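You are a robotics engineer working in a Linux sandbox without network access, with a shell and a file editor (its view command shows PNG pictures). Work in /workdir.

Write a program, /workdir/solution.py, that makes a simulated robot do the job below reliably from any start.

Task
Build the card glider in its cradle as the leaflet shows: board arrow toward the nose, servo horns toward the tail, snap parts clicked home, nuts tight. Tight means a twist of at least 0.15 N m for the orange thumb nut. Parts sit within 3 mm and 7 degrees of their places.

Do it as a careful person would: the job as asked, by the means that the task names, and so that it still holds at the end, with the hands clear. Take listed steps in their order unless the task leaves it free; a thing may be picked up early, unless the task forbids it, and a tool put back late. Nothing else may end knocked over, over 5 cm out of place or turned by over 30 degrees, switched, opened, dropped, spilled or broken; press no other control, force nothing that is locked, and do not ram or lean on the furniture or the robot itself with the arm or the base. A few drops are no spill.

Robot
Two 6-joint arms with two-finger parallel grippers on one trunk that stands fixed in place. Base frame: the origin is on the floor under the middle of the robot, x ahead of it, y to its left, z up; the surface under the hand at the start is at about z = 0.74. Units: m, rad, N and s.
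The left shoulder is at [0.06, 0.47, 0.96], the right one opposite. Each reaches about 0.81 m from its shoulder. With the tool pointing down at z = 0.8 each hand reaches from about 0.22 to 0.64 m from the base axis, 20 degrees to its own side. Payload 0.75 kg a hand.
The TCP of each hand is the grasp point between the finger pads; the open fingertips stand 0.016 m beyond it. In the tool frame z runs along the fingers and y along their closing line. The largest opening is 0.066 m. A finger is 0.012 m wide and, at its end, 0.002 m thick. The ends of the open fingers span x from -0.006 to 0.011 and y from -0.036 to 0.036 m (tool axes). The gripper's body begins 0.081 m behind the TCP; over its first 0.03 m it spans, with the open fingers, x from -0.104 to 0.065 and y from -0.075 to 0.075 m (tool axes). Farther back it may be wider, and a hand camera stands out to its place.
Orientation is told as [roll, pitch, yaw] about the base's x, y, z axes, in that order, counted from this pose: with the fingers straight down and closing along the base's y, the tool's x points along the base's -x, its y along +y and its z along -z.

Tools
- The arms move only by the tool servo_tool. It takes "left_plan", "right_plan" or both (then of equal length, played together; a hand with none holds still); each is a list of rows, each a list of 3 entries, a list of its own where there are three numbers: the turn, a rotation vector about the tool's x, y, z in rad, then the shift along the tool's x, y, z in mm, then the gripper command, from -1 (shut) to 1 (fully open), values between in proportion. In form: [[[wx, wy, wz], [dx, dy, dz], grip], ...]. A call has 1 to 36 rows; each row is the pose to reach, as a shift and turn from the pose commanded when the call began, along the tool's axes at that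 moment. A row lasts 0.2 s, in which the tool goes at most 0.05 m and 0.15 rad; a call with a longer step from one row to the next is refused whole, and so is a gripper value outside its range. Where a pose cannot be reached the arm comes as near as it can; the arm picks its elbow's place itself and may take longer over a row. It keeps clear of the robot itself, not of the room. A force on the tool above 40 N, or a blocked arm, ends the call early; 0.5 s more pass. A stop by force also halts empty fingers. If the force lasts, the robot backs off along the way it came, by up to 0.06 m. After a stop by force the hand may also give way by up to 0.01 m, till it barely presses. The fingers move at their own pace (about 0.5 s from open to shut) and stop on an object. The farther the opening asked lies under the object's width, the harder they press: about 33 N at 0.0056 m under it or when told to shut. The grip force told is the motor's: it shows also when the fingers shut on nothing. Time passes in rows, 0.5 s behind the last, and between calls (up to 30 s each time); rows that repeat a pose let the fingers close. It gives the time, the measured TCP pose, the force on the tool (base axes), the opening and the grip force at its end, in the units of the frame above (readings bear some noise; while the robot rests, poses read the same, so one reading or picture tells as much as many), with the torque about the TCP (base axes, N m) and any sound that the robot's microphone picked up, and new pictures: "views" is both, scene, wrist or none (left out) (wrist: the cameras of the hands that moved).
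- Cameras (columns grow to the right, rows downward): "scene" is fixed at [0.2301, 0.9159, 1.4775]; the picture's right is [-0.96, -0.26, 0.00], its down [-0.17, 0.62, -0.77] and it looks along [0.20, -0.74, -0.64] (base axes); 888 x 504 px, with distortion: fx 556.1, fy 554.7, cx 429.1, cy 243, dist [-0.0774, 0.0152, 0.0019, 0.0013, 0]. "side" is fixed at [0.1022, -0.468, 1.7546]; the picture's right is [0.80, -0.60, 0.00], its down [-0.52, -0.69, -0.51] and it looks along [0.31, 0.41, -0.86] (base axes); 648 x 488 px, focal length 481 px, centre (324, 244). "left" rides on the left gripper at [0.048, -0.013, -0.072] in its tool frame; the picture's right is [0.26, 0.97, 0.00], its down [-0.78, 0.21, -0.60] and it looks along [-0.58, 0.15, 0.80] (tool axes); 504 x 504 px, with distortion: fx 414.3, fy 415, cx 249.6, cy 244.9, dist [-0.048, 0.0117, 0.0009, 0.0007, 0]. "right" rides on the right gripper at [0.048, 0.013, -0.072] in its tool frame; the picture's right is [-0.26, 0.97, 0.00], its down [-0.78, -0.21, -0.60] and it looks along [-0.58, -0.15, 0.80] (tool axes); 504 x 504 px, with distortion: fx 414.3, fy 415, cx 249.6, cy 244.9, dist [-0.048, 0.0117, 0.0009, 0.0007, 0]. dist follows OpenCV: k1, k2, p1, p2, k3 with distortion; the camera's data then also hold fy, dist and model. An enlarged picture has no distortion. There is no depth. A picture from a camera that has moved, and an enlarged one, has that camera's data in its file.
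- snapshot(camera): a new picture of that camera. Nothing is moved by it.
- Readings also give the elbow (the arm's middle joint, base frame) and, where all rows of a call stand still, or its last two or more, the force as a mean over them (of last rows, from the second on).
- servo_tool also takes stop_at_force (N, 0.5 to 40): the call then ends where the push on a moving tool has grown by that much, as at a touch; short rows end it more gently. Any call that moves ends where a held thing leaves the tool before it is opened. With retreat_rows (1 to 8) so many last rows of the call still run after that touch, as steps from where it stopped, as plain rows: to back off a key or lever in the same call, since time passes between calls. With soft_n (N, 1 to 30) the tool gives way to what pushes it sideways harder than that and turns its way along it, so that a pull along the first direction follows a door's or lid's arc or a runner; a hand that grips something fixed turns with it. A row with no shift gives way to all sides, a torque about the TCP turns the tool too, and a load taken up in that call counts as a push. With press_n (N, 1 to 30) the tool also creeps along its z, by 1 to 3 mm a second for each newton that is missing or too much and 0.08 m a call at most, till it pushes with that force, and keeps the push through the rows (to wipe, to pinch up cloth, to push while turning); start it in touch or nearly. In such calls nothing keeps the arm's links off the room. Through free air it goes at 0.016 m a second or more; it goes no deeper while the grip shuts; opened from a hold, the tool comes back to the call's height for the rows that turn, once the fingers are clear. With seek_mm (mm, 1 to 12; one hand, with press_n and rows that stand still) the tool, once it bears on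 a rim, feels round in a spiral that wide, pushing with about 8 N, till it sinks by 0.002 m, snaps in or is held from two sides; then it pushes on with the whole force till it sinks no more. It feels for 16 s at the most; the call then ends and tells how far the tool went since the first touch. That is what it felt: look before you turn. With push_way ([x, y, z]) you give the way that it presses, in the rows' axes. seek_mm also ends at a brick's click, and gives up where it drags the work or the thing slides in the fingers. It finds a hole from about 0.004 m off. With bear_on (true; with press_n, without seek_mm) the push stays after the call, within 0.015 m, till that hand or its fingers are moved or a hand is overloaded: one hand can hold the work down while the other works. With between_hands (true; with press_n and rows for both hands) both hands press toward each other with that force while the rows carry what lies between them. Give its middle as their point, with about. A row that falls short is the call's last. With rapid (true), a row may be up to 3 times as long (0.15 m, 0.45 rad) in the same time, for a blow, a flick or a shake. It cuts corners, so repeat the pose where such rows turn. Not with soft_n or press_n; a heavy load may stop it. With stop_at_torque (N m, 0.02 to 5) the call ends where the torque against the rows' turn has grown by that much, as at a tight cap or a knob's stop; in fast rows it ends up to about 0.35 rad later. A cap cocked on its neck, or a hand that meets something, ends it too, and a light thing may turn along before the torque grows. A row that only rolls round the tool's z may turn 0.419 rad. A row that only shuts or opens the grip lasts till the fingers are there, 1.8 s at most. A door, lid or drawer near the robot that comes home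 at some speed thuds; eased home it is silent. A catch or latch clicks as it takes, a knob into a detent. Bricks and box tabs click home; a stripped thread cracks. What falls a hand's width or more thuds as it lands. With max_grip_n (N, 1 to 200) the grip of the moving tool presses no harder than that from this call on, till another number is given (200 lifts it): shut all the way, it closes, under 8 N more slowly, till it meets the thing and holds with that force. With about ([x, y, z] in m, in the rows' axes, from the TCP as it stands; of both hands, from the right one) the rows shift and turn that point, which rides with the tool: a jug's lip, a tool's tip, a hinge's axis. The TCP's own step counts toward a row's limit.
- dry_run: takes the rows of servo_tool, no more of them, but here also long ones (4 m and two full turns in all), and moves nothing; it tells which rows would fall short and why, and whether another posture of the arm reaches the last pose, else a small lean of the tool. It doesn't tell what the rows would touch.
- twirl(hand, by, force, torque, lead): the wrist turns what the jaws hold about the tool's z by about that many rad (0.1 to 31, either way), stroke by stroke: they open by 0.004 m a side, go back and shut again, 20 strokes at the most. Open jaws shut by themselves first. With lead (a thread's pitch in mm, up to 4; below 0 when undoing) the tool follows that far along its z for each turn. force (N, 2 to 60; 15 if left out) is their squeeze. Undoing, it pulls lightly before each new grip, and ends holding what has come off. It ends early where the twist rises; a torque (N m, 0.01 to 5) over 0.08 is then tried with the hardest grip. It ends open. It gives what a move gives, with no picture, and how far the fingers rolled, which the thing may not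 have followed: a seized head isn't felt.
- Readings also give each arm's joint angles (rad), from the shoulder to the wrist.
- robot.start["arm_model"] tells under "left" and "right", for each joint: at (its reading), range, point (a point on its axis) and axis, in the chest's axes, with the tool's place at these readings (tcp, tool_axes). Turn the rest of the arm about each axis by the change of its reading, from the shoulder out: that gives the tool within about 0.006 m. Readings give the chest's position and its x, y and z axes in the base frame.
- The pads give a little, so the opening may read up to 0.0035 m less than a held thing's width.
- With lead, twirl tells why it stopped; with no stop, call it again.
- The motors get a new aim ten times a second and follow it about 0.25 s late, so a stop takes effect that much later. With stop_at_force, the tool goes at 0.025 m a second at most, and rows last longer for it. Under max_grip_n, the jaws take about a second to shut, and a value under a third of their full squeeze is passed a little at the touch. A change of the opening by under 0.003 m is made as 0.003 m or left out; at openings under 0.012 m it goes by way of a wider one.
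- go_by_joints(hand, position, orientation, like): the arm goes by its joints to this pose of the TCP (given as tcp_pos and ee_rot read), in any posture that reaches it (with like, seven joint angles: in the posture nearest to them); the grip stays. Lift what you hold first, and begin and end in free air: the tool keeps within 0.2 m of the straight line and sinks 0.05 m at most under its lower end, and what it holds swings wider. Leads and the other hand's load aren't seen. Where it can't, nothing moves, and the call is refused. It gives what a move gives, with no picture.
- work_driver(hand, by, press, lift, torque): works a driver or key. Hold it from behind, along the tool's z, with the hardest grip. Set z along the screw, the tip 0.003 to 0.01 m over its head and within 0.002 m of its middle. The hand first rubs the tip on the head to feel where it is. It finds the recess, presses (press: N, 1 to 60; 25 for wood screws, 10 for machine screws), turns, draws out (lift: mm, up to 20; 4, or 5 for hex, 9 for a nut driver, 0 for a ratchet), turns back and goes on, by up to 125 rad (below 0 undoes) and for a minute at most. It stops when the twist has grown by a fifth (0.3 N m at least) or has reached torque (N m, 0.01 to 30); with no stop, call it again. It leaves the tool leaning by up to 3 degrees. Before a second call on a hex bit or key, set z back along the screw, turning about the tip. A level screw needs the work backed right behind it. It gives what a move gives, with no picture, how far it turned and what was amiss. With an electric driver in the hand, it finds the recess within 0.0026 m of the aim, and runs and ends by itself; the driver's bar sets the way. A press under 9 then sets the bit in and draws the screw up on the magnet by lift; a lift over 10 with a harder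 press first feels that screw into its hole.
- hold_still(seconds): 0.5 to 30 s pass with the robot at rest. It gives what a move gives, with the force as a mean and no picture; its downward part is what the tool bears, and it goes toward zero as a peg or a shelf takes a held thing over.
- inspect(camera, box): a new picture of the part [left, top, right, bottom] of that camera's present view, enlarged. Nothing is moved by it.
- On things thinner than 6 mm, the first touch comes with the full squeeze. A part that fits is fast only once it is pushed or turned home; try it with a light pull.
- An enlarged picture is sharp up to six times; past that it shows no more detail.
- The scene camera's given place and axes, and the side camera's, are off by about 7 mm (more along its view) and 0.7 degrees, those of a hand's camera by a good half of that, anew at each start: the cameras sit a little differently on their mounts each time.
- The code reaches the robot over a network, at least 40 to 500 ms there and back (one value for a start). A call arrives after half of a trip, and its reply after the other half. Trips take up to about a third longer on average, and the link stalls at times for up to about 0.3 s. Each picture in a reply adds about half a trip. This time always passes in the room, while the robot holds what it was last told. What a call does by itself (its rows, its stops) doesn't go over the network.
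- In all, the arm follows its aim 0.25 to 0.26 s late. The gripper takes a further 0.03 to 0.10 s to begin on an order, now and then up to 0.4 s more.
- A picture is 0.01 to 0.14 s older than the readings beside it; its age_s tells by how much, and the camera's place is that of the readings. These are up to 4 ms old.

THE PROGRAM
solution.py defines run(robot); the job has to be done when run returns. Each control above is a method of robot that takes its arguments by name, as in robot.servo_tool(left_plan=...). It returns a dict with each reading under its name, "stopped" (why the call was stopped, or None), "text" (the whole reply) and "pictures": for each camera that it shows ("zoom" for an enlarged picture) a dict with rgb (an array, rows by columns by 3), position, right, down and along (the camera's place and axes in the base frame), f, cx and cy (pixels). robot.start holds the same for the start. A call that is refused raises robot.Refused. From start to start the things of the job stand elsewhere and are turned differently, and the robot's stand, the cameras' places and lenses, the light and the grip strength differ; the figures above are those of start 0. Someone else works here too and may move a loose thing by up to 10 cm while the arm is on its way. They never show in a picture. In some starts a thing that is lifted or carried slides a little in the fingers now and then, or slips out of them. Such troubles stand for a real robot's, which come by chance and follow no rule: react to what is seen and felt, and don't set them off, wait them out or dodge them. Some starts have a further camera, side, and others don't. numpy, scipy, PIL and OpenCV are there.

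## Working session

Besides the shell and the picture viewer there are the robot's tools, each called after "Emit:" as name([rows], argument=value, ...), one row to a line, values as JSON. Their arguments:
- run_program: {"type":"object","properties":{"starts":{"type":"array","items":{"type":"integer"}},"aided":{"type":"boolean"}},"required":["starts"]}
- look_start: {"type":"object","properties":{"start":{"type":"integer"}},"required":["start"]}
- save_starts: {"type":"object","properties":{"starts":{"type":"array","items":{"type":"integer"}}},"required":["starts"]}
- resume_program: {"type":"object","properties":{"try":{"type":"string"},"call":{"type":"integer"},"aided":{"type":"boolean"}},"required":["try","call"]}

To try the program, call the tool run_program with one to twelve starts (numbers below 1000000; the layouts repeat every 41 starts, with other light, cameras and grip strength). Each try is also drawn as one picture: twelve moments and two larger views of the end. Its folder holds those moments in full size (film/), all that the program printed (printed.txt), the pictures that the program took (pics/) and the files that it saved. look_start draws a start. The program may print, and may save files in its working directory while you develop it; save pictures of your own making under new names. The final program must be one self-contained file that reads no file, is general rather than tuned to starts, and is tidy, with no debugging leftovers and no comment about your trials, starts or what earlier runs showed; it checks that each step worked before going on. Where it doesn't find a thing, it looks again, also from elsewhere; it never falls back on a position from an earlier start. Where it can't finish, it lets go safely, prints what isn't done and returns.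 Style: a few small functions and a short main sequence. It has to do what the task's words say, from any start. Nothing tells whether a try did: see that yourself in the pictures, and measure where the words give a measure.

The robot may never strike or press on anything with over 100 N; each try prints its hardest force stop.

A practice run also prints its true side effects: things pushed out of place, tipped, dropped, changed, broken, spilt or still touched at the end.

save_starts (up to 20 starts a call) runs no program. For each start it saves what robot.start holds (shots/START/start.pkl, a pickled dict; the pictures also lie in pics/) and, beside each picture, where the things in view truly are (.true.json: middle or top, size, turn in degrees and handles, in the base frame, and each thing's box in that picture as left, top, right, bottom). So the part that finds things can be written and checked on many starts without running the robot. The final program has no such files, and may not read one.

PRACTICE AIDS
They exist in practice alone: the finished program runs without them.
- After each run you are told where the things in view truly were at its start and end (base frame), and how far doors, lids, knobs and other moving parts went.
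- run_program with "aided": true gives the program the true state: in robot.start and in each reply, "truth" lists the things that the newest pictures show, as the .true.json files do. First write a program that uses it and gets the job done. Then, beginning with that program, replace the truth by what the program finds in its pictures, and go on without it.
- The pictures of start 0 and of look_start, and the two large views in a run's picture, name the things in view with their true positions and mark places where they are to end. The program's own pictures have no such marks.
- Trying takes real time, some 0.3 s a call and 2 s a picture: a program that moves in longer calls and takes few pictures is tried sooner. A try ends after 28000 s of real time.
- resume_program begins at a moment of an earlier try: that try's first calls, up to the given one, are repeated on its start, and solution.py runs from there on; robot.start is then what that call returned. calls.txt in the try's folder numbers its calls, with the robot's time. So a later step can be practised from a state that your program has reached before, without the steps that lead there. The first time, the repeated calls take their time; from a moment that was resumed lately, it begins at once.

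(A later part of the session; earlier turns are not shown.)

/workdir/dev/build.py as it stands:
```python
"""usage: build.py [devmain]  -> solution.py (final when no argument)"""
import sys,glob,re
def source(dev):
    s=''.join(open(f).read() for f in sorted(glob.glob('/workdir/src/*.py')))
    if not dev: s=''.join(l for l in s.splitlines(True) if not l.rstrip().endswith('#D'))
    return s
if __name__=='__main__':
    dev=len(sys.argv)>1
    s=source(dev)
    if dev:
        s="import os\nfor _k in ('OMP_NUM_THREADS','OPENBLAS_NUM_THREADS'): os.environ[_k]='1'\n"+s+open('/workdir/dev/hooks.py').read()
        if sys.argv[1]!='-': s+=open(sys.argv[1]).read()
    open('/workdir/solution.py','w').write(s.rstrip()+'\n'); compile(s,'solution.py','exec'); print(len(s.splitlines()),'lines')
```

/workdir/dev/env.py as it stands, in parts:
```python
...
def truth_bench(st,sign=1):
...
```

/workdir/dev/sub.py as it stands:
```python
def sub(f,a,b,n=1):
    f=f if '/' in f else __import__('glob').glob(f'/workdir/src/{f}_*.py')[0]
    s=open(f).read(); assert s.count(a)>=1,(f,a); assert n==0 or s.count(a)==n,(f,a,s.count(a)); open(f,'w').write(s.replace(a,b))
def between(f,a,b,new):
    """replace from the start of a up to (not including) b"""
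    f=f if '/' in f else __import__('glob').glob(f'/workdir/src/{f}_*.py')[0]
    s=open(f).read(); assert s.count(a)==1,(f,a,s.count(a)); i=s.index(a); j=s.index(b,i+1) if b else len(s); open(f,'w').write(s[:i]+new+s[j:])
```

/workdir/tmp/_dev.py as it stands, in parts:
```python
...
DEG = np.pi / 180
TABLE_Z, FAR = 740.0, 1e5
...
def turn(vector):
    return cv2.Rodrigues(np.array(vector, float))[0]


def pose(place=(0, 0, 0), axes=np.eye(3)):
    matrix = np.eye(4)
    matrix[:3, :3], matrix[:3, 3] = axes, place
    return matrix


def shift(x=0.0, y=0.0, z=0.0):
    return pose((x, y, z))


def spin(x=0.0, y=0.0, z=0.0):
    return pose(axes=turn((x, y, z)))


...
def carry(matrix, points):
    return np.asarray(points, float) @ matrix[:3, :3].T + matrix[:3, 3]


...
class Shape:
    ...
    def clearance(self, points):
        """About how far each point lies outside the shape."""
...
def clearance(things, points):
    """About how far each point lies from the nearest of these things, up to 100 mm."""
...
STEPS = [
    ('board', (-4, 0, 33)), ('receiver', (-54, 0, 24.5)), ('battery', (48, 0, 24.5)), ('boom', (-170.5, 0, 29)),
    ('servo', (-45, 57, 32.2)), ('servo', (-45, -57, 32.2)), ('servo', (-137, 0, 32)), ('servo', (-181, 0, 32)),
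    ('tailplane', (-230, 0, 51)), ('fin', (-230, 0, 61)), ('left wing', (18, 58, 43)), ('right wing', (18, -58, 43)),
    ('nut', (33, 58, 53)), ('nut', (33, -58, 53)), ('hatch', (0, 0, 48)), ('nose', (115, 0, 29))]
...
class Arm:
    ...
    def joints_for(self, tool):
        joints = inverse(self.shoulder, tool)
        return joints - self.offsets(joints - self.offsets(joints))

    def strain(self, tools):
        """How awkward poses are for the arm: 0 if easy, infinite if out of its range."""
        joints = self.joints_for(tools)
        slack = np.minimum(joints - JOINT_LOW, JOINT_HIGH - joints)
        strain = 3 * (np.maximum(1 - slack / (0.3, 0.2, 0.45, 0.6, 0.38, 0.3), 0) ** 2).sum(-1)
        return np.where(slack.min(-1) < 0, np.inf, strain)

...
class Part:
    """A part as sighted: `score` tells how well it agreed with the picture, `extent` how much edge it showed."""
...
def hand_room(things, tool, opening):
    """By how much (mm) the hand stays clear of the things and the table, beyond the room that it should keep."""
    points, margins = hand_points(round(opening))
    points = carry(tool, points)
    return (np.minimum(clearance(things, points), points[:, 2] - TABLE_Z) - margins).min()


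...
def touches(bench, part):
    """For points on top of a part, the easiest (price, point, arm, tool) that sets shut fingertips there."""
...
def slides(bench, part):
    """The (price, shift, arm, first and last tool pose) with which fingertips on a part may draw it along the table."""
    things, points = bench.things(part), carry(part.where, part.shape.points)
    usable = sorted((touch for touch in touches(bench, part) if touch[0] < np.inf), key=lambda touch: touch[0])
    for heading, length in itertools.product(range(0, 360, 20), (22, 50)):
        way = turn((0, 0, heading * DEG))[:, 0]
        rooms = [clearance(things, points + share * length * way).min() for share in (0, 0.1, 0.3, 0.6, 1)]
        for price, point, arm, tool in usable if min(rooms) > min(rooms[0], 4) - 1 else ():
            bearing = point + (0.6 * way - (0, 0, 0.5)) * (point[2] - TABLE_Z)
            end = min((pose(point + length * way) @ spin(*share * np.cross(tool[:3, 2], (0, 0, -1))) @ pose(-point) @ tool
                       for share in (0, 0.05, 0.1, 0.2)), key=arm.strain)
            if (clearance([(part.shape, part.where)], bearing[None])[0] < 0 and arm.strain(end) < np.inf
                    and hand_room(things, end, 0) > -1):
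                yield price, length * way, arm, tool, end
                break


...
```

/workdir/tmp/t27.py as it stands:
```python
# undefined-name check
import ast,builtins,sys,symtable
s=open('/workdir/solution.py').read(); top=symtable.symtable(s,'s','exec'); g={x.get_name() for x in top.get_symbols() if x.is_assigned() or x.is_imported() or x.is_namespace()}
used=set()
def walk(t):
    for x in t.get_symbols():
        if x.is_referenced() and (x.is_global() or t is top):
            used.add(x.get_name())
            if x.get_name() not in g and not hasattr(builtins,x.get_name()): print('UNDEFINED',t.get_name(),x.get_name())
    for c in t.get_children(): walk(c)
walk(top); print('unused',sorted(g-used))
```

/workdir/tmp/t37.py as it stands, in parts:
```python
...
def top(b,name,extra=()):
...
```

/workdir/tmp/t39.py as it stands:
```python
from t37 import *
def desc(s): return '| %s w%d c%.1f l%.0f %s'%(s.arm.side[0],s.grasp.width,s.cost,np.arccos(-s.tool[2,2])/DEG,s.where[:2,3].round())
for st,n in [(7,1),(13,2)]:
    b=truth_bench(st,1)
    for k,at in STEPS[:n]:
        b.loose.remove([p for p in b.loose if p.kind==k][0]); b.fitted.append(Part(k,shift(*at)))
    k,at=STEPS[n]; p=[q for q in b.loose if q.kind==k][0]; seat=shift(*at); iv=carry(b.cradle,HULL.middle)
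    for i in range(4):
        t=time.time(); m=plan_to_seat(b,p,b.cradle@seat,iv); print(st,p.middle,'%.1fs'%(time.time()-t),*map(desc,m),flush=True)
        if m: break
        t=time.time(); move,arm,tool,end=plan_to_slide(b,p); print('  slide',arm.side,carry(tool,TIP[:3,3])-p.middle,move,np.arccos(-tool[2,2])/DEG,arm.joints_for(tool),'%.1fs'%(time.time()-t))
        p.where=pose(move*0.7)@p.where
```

```bash
cd /workdir; cat src/06_bench.py
```

```text
# ---------------------------------------------------------------- what lies on the bench

# For each kind: how many there are, the colour that gives it away, and the rolls at which it usually lies.
KINDS = {
    'receiver': (1, 'red', (0,)), 'battery': (1, 'blue', (0,)), 'nose': (1, 'orange', (0,)),
    'fin': (1, 'orange', (97.4, -97.4, 0)), 'nut': (2, 'orange', (0,)), 'boom': (1, 'white', (0, 90, -90)),
    'left wing': (1, 'white', (0,)), 'right wing': (1, 'white', (0,)), 'tailplane': (1, 'white', (0,)),
    'board': (1, 'white', (0,)), 'servo': (4, 'white', (0,)), 'hatch': (1, 'black', (0,))}
SYMMETRY = {'receiver': 2, 'battery': 2, 'hatch': 2, 'nut': 18}
TABLE_AREA = np.array([(190, -580), (850, 700)])
SURE = 0.65


def twins(kind, where):
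    """The poses that a part cannot be told apart in."""
    count = SYMMETRY.get(kind, 1)
    return [where @ spin(z=2 * np.pi * i / count) for i in range(count)]


def lying(shape, place, yaw, rest=np.eye(4), floor=TABLE_Z):
    """The pose of a shape on a level floor, with its centre of mass over `place`."""
    where = spin(z=yaw) @ rest @ shift(*-shape.balance)
    return shift(*place[:2], floor - carry(where, shape.corners)[:, 2].min()) @ where


def usual_rests(kind):
    return [spin(x=roll * DEG) for roll in KINDS[kind][2]]


@lru_cache(None)
def all_rests(kind):
    """The turns at which a part lies firmly on a table."""
    shape, rests = SHAPES[kind], usual_rests(kind)
    tips = [spin(z=heading * DEG) @ spin(x=12 * DEG) @ spin(z=-heading * DEG) for heading in range(0, 360, 45)]
    for down in np.unique(ConvexHull(shape.corners).equations[:, :3].round(4), axis=0):
        rest = spin(*unit(np.cross(down, (0, 0, -1)) + (1e-6, 0, 0)) * np.arccos(-down[2]))
        if (all(twin[2, :3] @ other[2, :3] < 0.96 for twin in twins(kind, rest) for other in rests)
                and all(shape.poise(tip @ rest) > shape.poise(rest) for tip in tips)):
            rests.append(rest)
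    return rests


def level_doubt(shape, where, mm, degrees):
    """A spread along and about the room's axes, through the shape's middle."""
    return doubt(mm, degrees, pose(shape.middle, where[:3, :3].T))


class Part:
    """A part as sighted: `score` tells how well it agreed with the picture, `extent` how much edge it showed."""

    def __init__(self, kind, where, score=1.0, extent=0):
        self.kind, self.shape, self.where, self.score, self.extent = kind, SHAPES[kind], where, score, extent

    @property
    def evidence(self):
        return self.score * (self.score * self.extent) ** 0.3

    @property
    def middle(self):
        return carry(self.where, self.shape.middle)


class Bench:
    """The arms and all that is known to be on the table; fitted parts are kept in the cradle's frame."""

    def __init__(self, robot):
        self.robot, self.calibration = robot, Calibration()
        self.arms = [Arm(robot, side, self.calibration) for side in ('left', 'right')]
        self.loose, self.fitted, self.refuted, self.leaflet, self.cradle_found = [], [], [], None, False

    @property
    def cradle(self):
        return self.calibration.cradle()

    def fixtures(self):
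        return ([(PLATFORM, np.eye(4))] + [(HULL, self.cradle), (STAND, self.cradle)] * self.cradle_found
                + [(LEAFLET, self.leaflet)] * (self.leaflet is not None))

    def missing(self):
        """The kinds of which not all parts are accounted for."""
        known = [part.kind for part in self.loose + self.fitted + [arm.held for arm in self.arms] if part]
        return [kind for kind in KINDS if known.count(kind) < KINDS[kind][0]]

    def things(self, *but):
        return (self.fixtures() + [(part.shape, self.cradle @ part.where) for part in self.fitted if part not in but]
                + [(part.shape, part.where) for part in self.loose if part not in but])

    def around(self, picture, *but):
        """All that may hide something in this picture, but for the parts or shapes named."""
        arm = picture.arm
        held = [(arm.held.shape, picture.tool @ arm.in_hand)] if arm.held and arm.held not in but else []
        return picture.hand + held + [thing for thing in self.things(*but) if thing[0] not in but]


def sight_fingers(picture):
    """Learns from the open fingers how the camera sits on the hand."""
    arm = picture.arm
    spread = arm.calibration.doubt(lambda: inv(arm.mount()))
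    starts = np.random.default_rng(0).multivariate_normal(np.zeros(6), spread, 14) * np.sign(np.arange(14))[:, None]
    fit = best_fit(Fit(picture, picture.fingers, picture.tool @ nudge(start), spread, [], (50, 16, 6)) for start in starts)
    log('fingers', arm.side, fit.score, fit.count, gap(picture.tool, fit.where))  #D
    seen = inv(picture.where) @ fit.where
    return fit.score > 0.45 and arm.calibration.learn(lambda: inv(arm.mount()), seen, fit.spread + doubt(0.25, 0.2))


def sight_cradle(bench, picture):
    """Finds the cradle in a picture and learns from it; gives its pose as this picture has it, or None."""
    def predict():
        return inv(picture.arm.camera_at(picture.joints)) @ bench.cradle

    spread = bench.calibration.doubt(predict) + doubt(1.0, 0.3)
    others = bench.around(picture, HULL, STAND, SHAPES['hatch'])
    if np.trace(spread[:3, :3]) < 6 ** 2:
        fit = Fit(picture, CRADLE, bench.cradle, spread, others, (20, 8, 4))
    else:
        guesses = [bench.cradle @ spin(z=yaw * DEG) for yaw in range(-12, 13, 4)]
        fit = best_fit(Fit(picture, CRADLE, where, doubt((6, 6, 12), 2.5), others, (30, 12, 6, 4))
                       for _, where in matches(picture, CRADLE, guesses, 200, picture.depths(picture.hand))[:4])
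    seen = inv(picture.where) @ fit.where
    log('cradle', picture.arm.side, fit.score, fit.count, gap(bench.cradle, fit.where), 'prior', np.sqrt(np.trace(spread[:3, :3])))  #D
    show(picture, [(CRADLE, fit.where)], others, 'cradle')  #D
    if fit.score < 0.48 or fit.count < 60:
        log('  cradle not taken')  #D
        return None
    bench.cradle_found |= bench.calibration.learn(predict, seen, fit.spread + doubt(0.6, 0.15))
    picture.locate()
    return picture.where @ seen


def sight_leaflet(bench, picture):
    others = bench.around(picture, LEAFLET)
    guesses = [shift(640, 60, TABLE_Z) @ spin(z=yaw * DEG) for yaw in range(-15, 16, 5)]
    fit = best_fit(Fit(picture, LEAFLET, where, doubt((12, 12, 1), (0.3, 0.3, 3)), others, (30, 12, 5))
                   for _, where in matches(picture, LEAFLET, guesses, 200, picture.depths(picture.hand))[:3])
    log('leaflet', fit.score, fit.count, gap(np.eye(4), fit.where))  #D
    show(picture, [(LEAFLET, fit.where)], others, 'leaflet')  #D
    if fit.score > 0.6:
        bench.leaflet = fit.where


@lru_cache(None)
def key_patch(kind):
    """The middle of what has the kind's telling colour, and about the area that it shows."""
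    corners = np.vstack(SHAPES[kind].by_colour[KINDS[kind][1]])
    return (corners.min(0) + corners.max(0)) / 2, ConvexHull(corners).area / 4


def blobs(picture, colour, clear):
    """The patches of a colour over the table: their middles in the picture and their areas in square mm."""
    _, _, stats, middles = cv2.connectedComponentsWithStats(np.uint8((picture.likeness[COLOUR[colour]] > 0.5) & clear))
    for middle, pixels in zip(middles[1:], stats[1:, cv2.CC_STAT_AREA]):
        place = picture.on_level(middle, TABLE_Z + 10)
        if pixels > 15 and (TABLE_AREA[0] < place[:2]).all() and (place[:2] < TABLE_AREA[1]).all():
            yield middle, pixels * (norm(place - picture.eye) / picture.focal[0]) ** 2


def lyings(kind, rests, step=20):
    """The poses of a part on the table, over the origin, for these rests and every `step` degrees of yaw."""
    return [lying(SHAPES[kind], (0, 0), yaw * DEG, rest) for rest in rests
            for yaw in range(0, 360 // SYMMETRY.get(kind, 1) if abs(rest[2, 2]) > 0.9 else 360, step)]


def poses_at(picture, kind, rests, point, pixel, rise=0.0):
    """The ways in which a part may lie, `rise` above the table, with one of its points at this pixel."""
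    for where in lyings(kind, rests):
        place = carry(where, point)
        yield pose(picture.on_level(pixel, place[2] + rise) - place) @ where


def best_part(picture, kind, guesses, others, depths, reach=8, lean=1):
    """The part that the most promising of these guessed poses turn out to show; it may lean by `lean` degrees."""
    shape, parts = SHAPES[kind], []
    found = matches(picture, shape, guesses, reach, depths)
    for score, where in found[:3]:
        if score > max(0.3, 0.8 * found[0][0]):
            fit = Fit(picture, shape, where, level_doubt(shape, where, (3, 3, 1.5 + lean / 2), (lean, lean, 7)), others)
            score = np.sqrt(fit.score * match(picture, shape, fit.where, 0, depths)[0])
            parts.append(Part(kind, fit.where, score, fit.extent))
    return max(parts, key=lambda part: part.evidence, default=Part(kind, np.eye(4), 0.0))


def surest(parts):
    return max(parts, key=lambda part: part.score)


def sight_parts(bench, picture):
    """Adds the loose parts that a picture shows lying as usual."""
    for colour in ('red', 'blue', 'orange', 'white', 'black'):
        sure = [part for part in bench.loose if part.score > SURE]
        others = bench.around(picture, *(part for part in bench.loose if part not in sure))
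        depths = picture.depths(others)
        for pixel, area in blobs(picture, colour, depths >= FAR):
            kinds = [kind for kind in KINDS if KINDS[kind][1] == colour and 0.25 < area / key_patch(kind)[1] < 2.5
                     and sum(part.kind == kind for part in sure + bench.fitted) < KINDS[kind][0]]
            parts = [best_part(picture, kind, poses_at(picture, kind, usual_rests(kind), key_patch(kind)[0], pixel), others, depths)
                     for kind in kinds]
            log('  blob', colour, pixel, area, [(part.kind, round(float(part.score), 2)) for part in parts]) if parts else None  #D
            if parts:
                take_in(bench, surest(parts))
    show(picture, [(part.shape, part.where) for part in bench.loose], picture.hand + bench.fixtures(), 'parts')  #D


def sight_strays(bench, picture):
    """Adds missing parts that a picture shows lying any way up, also on top of other things."""
    others = bench.around(picture)
    (distances, colours), depths = picture.expected(others), picture.depths(others)
    for kind in bench.missing():
        shape, colour = SHAPES[kind], KINDS[kind][1]
        alike = [COLOUR[name] for name in ('white', 'paper', 'silver')] if colour == 'white' else COLOUR[colour]
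        unexplained = cv2.dilate(np.uint8(np.isin(colours, alike)), np.ones((9, 9))) == 0
        for pixel, area in blobs(picture, colour, unexplained):
            if 0.15 < area / key_patch(kind)[1] < 3:
                distance = distances[int(pixel[1]), int(pixel[0])]
                rise = max(0, picture.eye[2] + distance * picture.rays(pixel)[2] - TABLE_Z)
                part = surest(best_part(picture, kind, poses_at(picture, kind, all_rests(kind), key_patch(kind)[0], pixel, floor),
                                        others, depths, 15, 8) for floor in {0, rise * (rise < 80)})
                log('  stray', kind, pixel, area, rise, part.score)  #D
                take_in(bench, part)
    show(picture, [(part.shape, part.where) for part in bench.loose], picture.hand + bench.fixtures(), 'strays')  #D


def take_in(bench, new):
    """Keeps a sighted part, unless a surer one lies in its place."""
    rivals = [part for part in bench.loose if clearance([(part.shape, part.where)], carry(new.where, new.shape.points)).min() < -2
              or norm(part.middle - new.middle) < 12]
    doubtful = any(kind == new.kind and norm(place - new.middle) < 15 for kind, place in bench.refuted)
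    if new.score > max([0.6 if doubtful else 0.5] + [part.score for part in rivals]):
        bench.loose = [part for part in bench.loose if part not in rivals] + [new]
        kin = sorted((part for part in bench.loose if part.kind == new.kind), key=lambda part: -part.score)
        spare = kin[KINDS[new.kind][0] - sum(part.kind == new.kind for part in bench.fitted):]
        bench.loose = [part for part in bench.loose if part not in spare]
```

```bash
cd /workdir; cat tmp/t40.py; cat tmp/t37.py; sed -i 's/for st,n in \[(7,1),(13,2)\]:/for st,n in [(13,2),(7,1)]:/' tmp/t39.py; python dev/build.py - && timeout 500 dev/py tmp/t39.py 2>&1 | tail -20
```

```text
from t37 import *
for st,n in [(7,1)]:
    b=truth_bench(st,1)
    for k,at in STEPS[:n]:
        b.loose.remove([p for p in b.loose if p.kind==k][0]); b.fitted.append(Part(k,shift(*at)))
    k,at=STEPS[n]; p=[q for q in b.loose if q.kind==k][0]
    for pr,pt,a,t in touches(b,p): print(a.side,pr,pt-p.middle,a.joints_for(t),hand_room(b.things(),shift(z=2.5)@t,0),norm((pt-a.shoulder)[:2]))
from env import *
from PIL import ImageDraw
def top(b,name,extra=()):
    S=1.2; im=Image.new('RGB',(1100,700),(60,110,80)); d=ImageDraw.Draw(im)
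    px=lambda p:((550-p[1])*S*0.85,(850-p[0])*S*0.85)
    sol=[(carry(w,s)[:,2].max(),carry(w,s),c) for sh,w in b.things()[1:]+list(extra) for c,g in sh.by_colour.items() for s in g]
    for z,s,c in sorted(sol,key=lambda x:x[0]):
        try: h=ConvexHull(s[:,:2]).vertices
        except Exception: continue
        col=tuple(int(v) for v in np.clip(np.exp(LOG_RGB[COLOUR[c]])*np.array([90,130,105]),0,255))
        d.polygon([px(p) for p in s[h]],fill=col,outline=(0,0,0))
    for a in b.arms:
        for r in (600,700):
            c=px(a.shoulder); rr=r*S*0.85; d.ellipse([c[0]-rr,c[1]-rr,c[0]+rr,c[1]+rr],outline=(255,255,0))
    im.save(name)
if __name__=='__main__':
  for st,k in [(7,"receiver"),(13,"battery")]:
    b=truth_bench(st,1); top(b,f'tmp/top{st}.png')
    p=[q for q in b.loose if q.kind==k][0]; th=b.things(p); rows=[]
    print(st,k,p.where[:3,3],np.arctan2(p.where[1,0],p.where[0,0])/DEG,b.calibration.state[:3],b.leaflet[:2,3])
    for arm in b.arms:
        for g in grasps(k):
            for w in twins(k,p.where)[:1]:
                tools=w@g.skewed; e=efforts(arm,tools)
                for s in np.flatnonzero(e<np.inf):
                    op=min(g.spans[s]+6.2,66)
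                    if op-g.spans[s]<2: continue
                    rows.append((hand_room(th,tools[s],op),arm.side,g.width,g.fits,SKEWS[s]/DEG,e[s],arm.strain(tools[s]@shift(z=-STAND_OFF)),np.arccos(-tools[s][2,2])/DEG,op-g.spans[s]))
    for r in sorted(rows,key=lambda r:-r[0])[:8]: print('   ',*map(fmt,r))
2090 lines
13 [594. -29. 751.] 9.7s
  slide right [ 3.43  1.94 14.08] [ -8.68 -49.24   0.  ] 38.000000000000014 [ 0.73  1.07  0.9  -0.26  0.54  0.39] 25.9s
13 [587.92 -63.47 751.  ] 5.1s | r w30 c8.8 l32 [588. -63.] | r w30 c2.1 l30 [410. -38.]
7 [622.  26. 750.] 6.2s
Traceback (most recent call last):
  File "/workdir/tmp/t39.py", line 11, in <module>
    t=time.time(); move,arm,tool,end=plan_to_slide(b,p); print('  slide',arm.side,carry(tool,TIP[:3,3])-p.middle,move,np.arccos(-tool[2,2])/DEG,arm.joints_for(tool),'%.1fs'%(time.time()-t))
                                     ~~~~~~~~~~~~~^^^^^
  File "/workdir/tmp/_dev.py", line 1438, in plan_to_slide
    raise Trouble(f'the {part.kind} is out of reach')
env.Trouble: the receiver is out of reach
```

```bash
cd /workdir; cat > tmp/t41.py <<'E'
from t37 import *
b=truth_bench(7,1)
for k,at in STEPS[:1]:
    b.loose.remove([p for p in b.loose if p.kind==k][0]); b.fitted.append(Part(k,shift(*at)))
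part=[q for q in b.loose if q.kind=='receiver'][0]
top(b,'tmp/top7.png')
things, points = b.things(part), carry(part.where, part.shape.points)
usable = sorted((touch for touch in touches(b, part) if touch[0] < np.inf), key=lambda touch: touch[0])
print(part.middle, np.arctan2(part.where[1,0],part.where[0,0])/DEG, part.shape.half)
for u in usable: print(u[0],u[1]-part.middle,u[2].side,u[2].joints_for(u[3]))
for heading, length in itertools.product(range(0, 360, 20), (22,)):
    way = turn((0, 0, heading * DEG))[:, 0]
    rooms = [clearance(things, points + share * length * way).min() for share in (0, 0.1, 0.3, 0.6, 1)]
    out=[]
    for price, point, arm, tool in usable[:3]:
        bearing = point + (0.6 * way - (0, 0, 0.5)) * (point[2] - TABLE_Z)
        end = min((pose(point + length * way) @ spin(*share * np.cross(tool[:3, 2], (0, 0, -1))) @ pose(-point) @ tool for share in (0, 0.05, 0.1, 0.2)), key=arm.strain)
        out.append('%.1f %.1f %.1f'%(clearance([(part.shape, part.where)], bearing[None])[0], arm.strain(end), hand_room(things, end, 0)))
    print(heading,np.round(rooms,1),out)
E
timeout 300 dev/py tmp/t41.py
```

```text
[622.  26. 750.] -25.0 [10. 17. 10.]
9.28305924883605 [-7.96 -7.96 10.  ] right [0.67 1.19 0.78 0.51 0.35 2.51]
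9.79226088697558 [-3.98 -7.96 10.  ] right [0.67 1.19 0.79 0.61 0.31 2.42]
0 [ 1.5  3.7  5.2 10.2 17.8] ['-3.0 inf 4.4', '0.6 inf -1.0']
20 [ 1.5  3.3  4.8  8.2 16.4] ['-5.4 inf 2.4', '-1.8 inf -1.0']
40 [ 1.5  2.6  3.7  5.9 12.6] ['-8.8 inf -2.8', '-5.2 inf -1.7']
60 [1.5 2.1 1.9 2.4 6.8] ['-7.2 inf -6.8', '-9.2 inf -5.9']
80 [ 1.5  1.9  0.6 -1.5 -0.4] ['-3.0 inf -9.6', '-6.7 inf -9.1']
100 [ 1.5  1.1 -0.5 -3.2 -6.1] ['0.7 inf -9.4', '-2.9 inf -9.7']
120 [ 1.5  0.4 -1.7 -6.  -7.5] ['3.7 inf -9.1', '0.1 inf -9.0']
140 [ 1.5 -0.2 -1.6 -6.6 -7.6] ['5.4 5.7 -8.7', '1.8 6.1 -8.5']
160 [ 1.5 -0.6 -2.7 -6.7 -7.6] ['5.8 4.5 -6.1', '2.2 4.9 -7.8']
180 [ 1.5 -0.7 -2.1 -6.8 -6.8] ['4.7 3.7 -0.4', '1.1 4.1 -0.2']
200 [ 1.5 -0.6 -1.5 -3.8 -7.5] ['2.3 3.3 7.1', '0.4 3.8 7.3']
220 [ 1.5 -0.2 -0.7 -0.9 -4.7] ['4.5 3.1 10.4', '2.8 3.5 13.5']
240 [ 1.5  0.4  1.1  2.6 -0.9] ['5.5 3.2 10.4', '3.9 3.6 7.6']
260 [1.5 1.1 3.2 4.7 6.3] ['5.2 3.5 10.4', '3.5 4.0 7.6']
280 [ 1.5  1.9  4.4  6.7 11.1] ['3.4 4.3 7.1', '1.7 4.8 7.6']
300 [ 1.5  2.6  4.8  9.3 15.4] ['0.5 5.4 3.7', '-0.4 5.9 -1.0']
320 [ 1.5  3.2  6.6 11.6 18.2] ['-2.3 inf 4.4', '1.3 inf -1.0']
340 [ 1.5  3.6  6.3 11.  17.5] ['-1.9 inf 4.4', '1.7 inf -1.0']
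```

View /workdir/tmp/top7.png

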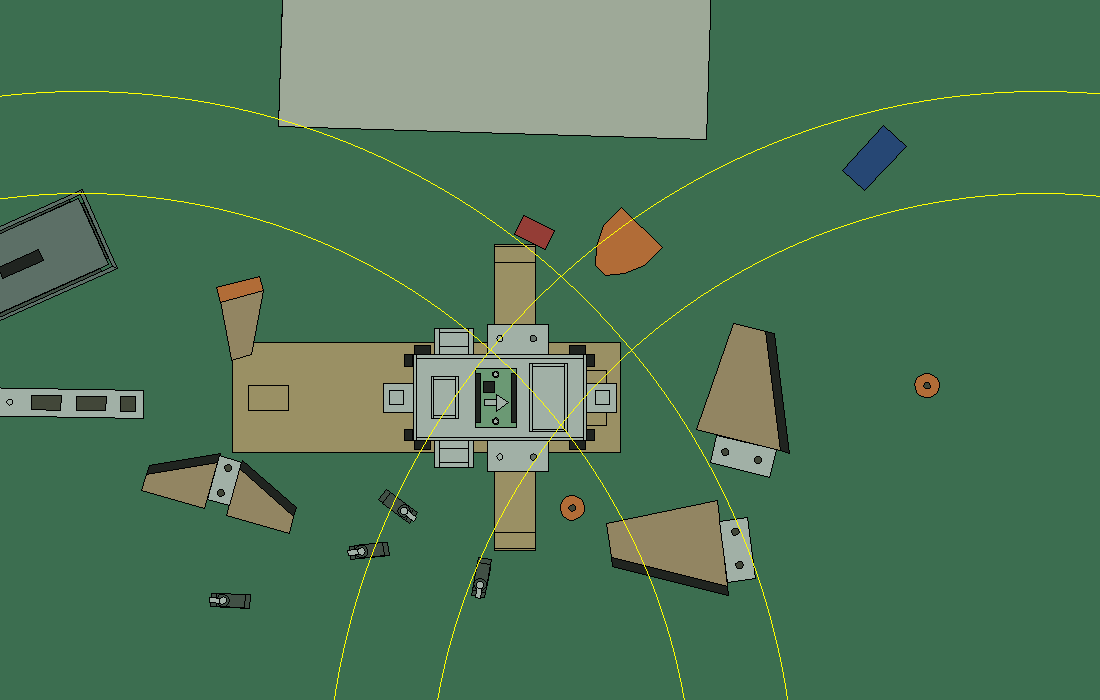

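```bash
cd /workdir; dev/py - <<'E'
from sub import *
sub('08',"""            bearing = point + (0.6 * way - (0, 0, 0.5)) * (point[2] - TABLE_Z)
""","""            bearing = point + (0.6 * way - (0, 0, 0.5)) * (point[2] - TABLE_Z)
            tipping = max(clearance([(part.shape, part.where)], bearing[None])[0] + 1, 0)
""")
sub('08',"""            if (clearance([(part.shape, part.where)], bearing[None])[0] < 0 and arm.strain(end) < np.inf
                    and hand_room(things, end, 0) > -1):
                yield price, length * way, arm, tool, end
""","""            if tipping < 4 and arm.strain(end) < np.inf and hand_room(things, end, 0) > -1:
                yield price + tipping, length * way, arm, tool, end
""")
E
sed -i 's/for st,n in \[(13,2),(7,1)\]:/for st,n in [(7,1),(13,2)]:/' tmp/t39.py; python dev/build.py - && timeout 550 dev/py tmp/t39.py 2>&1 | tail -20; timeout 60 dev/py tmp/t27.py
```

```text
2090 lines
7 [622.  26. 750.] 7.8s
  slide right [-2.05 -5.56 13.94] [  3.82 -21.67   0.  ] 52.00000000000001 [0.67 1.19 0.79 0.61 0.31 2.42] 4.4s
7 [624.67  10.83 750.  ] 1.9s | r w20 c9.7 l46 [625.  11.] | r w20 c2.0 l45 [ 390. -100.] | l w20 c2.6 l23 [ 390. -100.] | l w20 c1.6 l23 [460. 114.]
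13 [594. -29. 751.] 7.2s
  slide right [ 3.43  1.94 14.08] [ -8.68 -49.24   0.  ] 38.000000000000014 [ 0.73  1.07  0.9  -0.26  0.54  0.39] 25.2s
13 [587.92 -63.47 751.  ] 5.1s | r w30 c8.8 l32 [588. -63.] | r w30 c2.1 l30 [410. -38.]
unused ['load_pic', 'load_trace', 'resume']
```

```bash
cd /workdir; cp -r src tmp/src_run025; python dev/build.py -; tail -60 solution.py | head -70
```

```text
2090 lines
        def call(**kw):
            r = getattr(s.r, name)(**kw); DEV['calls'] += 1; DEV['clock'] = r.get('clock', DEV['clock']); DEV['last'] = r
            if r.get('truth'): DEV['truth'] = r['truth']; DEV['all'] = [t for t in DEV['all'] if not any(t['name'] == o['name'] and norm(np.subtract(t['centre'], o['centre'])) < 0.01 for o in r['truth'])] + r['truth']
            extra = [l for l in r['text'].split('\n') if l and not l.startswith(('clock', 'left_', 'right_', 'chest', 'pictures', 'truth', 'stops so far', 'taken')) and 'joints allow a turn' not in l]
            if extra or r.get('stopped'): log('   >>', name, r.get('stopped'), ' / '.join(l for l in extra if l != r.get('stopped'))[:400])
            return r
        return call
def dump_part(p): return None if p is None else {k: v for k, v in p.__dict__.items() if k != 'shape'}
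def load_part(d):
    if d is None: return None
    p = Part.__new__(Part); p.__dict__.update(d); p.shape = SHAPES[p.kind]; return p
def dump_state(b):
    return copy.deepcopy({'cal': b.calibration.__dict__, 'loose': [dump_part(p) for p in b.loose], 'fitted': [dump_part(p) for p in b.fitted],
            'rest': {k: v for k, v in b.__dict__.items() if k not in ('robot', 'calibration', 'arms', 'loose', 'fitted')},
            'arms': [{k: (dump_part(v) if k == 'held' else v) for k, v in a.__dict__.items() if k not in ('robot', 'calibration', 'grasp')} | {'grasp': a.grasp and a.grasp.__dict__} for a in b.arms],
            'dev': {k: DEV[k] for k in ('calls', 'pics', 'truth')}})
def load_state(d, robot=None):
    d = copy.deepcopy(d); b = Bench.__new__(Bench); b.robot = robot; b.calibration = Calibration(); b.calibration.__dict__.update(d['cal']); b.refuted = []; b.__dict__.update(d['rest'])
    b.loose, b.fitted = [load_part(p) for p in d['loose']], [load_part(p) for p in d['fitted']]; b.arms = []
    for s in d['arms']:
        a = Arm.__new__(Arm); a.tried = []; a.halted = False; a.__dict__.update(s); a.held = load_part(a.held); a.robot = robot; g = s.get('grasp'); a.grasp = g and Grasp.__new__(Grasp); g and a.grasp.__dict__.update(g); a.calibration = b.calibration; b.arms.append(a)
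    DEV.update(d['dev']); DEV['bench'] = b
    return b
def checkpoint(b, tag=''):
    os.makedirs('ck', exist_ok=True); pickle.dump(dump_state(b), open('ck/c%d.pkl' % DEV['calls'], 'wb')); log('CHECKPOINT', tag, 'real %.0f cpu %.0f' % (time.time() - DEV['t0'], time.process_time()))
_binit = Bench.__init__
def _bench(self, robot):
    _binit(self, Spy(robot)); DEV['bench'] = self; DEV['truth'] = robot.start.get('truth')
Bench.__init__ = _bench
def load_pic(f):
    d = pickle.load(open(f, 'rb')); b = load_state(d['state']); d['data']['rgb'] = cv2.imdecode(d['data']['rgb'], 1); DEV['save'] = False
    return b, Picture(d['data'], b.arms[d['side'] == 'right'])
NAMES = {'glider control board': 'board', 'glider receiver': 'receiver', 'glider battery': 'battery', 'glider tail boom': 'boom', 'glider servo': 'servo', 'card tailplane': 'tailplane', 'card tail fin': 'fin', 'left card wing': 'left wing', 'right card wing': 'right wing', 'orange thumb nut': 'nut', 'clear glider hatch': 'hatch', 'glider nose': 'nose'}
def truth_error(p, truth):
    ts = [t for t in truth if NAMES.get(t['name']) == p.kind]
    if not ts: return None
    t = min(ts, key=lambda t: norm(1000 * np.array(t['centre']) - p.middle)); m = 360 / SYMMETRY.get(p.kind, 1)
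    return np.r_[p.middle - 1000 * np.array(t['centre']), (np.arctan2(p.where[1, 0], p.where[0, 0]) / DEG - t['yaw'] + m / 2) % m - m / 2, np.arccos(np.clip(p.where[2, 2], -1, 1)) / DEG - t['tilt']]

_play = Arm.play
TRACE = open('trace.pkl', 'ab') if '/runs/' in os.getcwd() else None
def _traced(self, aims, views='none', **options):
    before, was = self.joints, self.aim; r = _play(self, aims, views, **options)
    if TRACE: pickle.dump({'call': DEV['calls'], 'side': self.side, 'was': was, 'aims': np.array(aims), 'before': before, 'joints': self.joints, 'q': r[self.side + '_joint angles'], 'F': r[self.side + '_force'], 'T': r[self.side + '_ft_torque'], 'clock': r['clock'], 'opt': options, 'w': self.opening, 'tag': DEV.get('tag')}, TRACE); TRACE.flush()
    return r
Arm.play = _traced
def load_trace(run):
    out = []; f = open(f'/workdir/runs/{run}/trace.pkl', 'rb')
    while True:
        try: out.append(pickle.load(f))
        except EOFError: return out
def resume(robot, run, call):
    return load_state(pickle.load(open(f'/workdir/runs/{run}/ck/c{call}.pkl', 'rb')), Spy(robot))

_run = run
def run(robot):
    import traceback
    try: _run(robot)
    except Exception: log(traceback.format_exc()); print('CRASH')
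    checkpoint(DEV['bench'], 'end')
```

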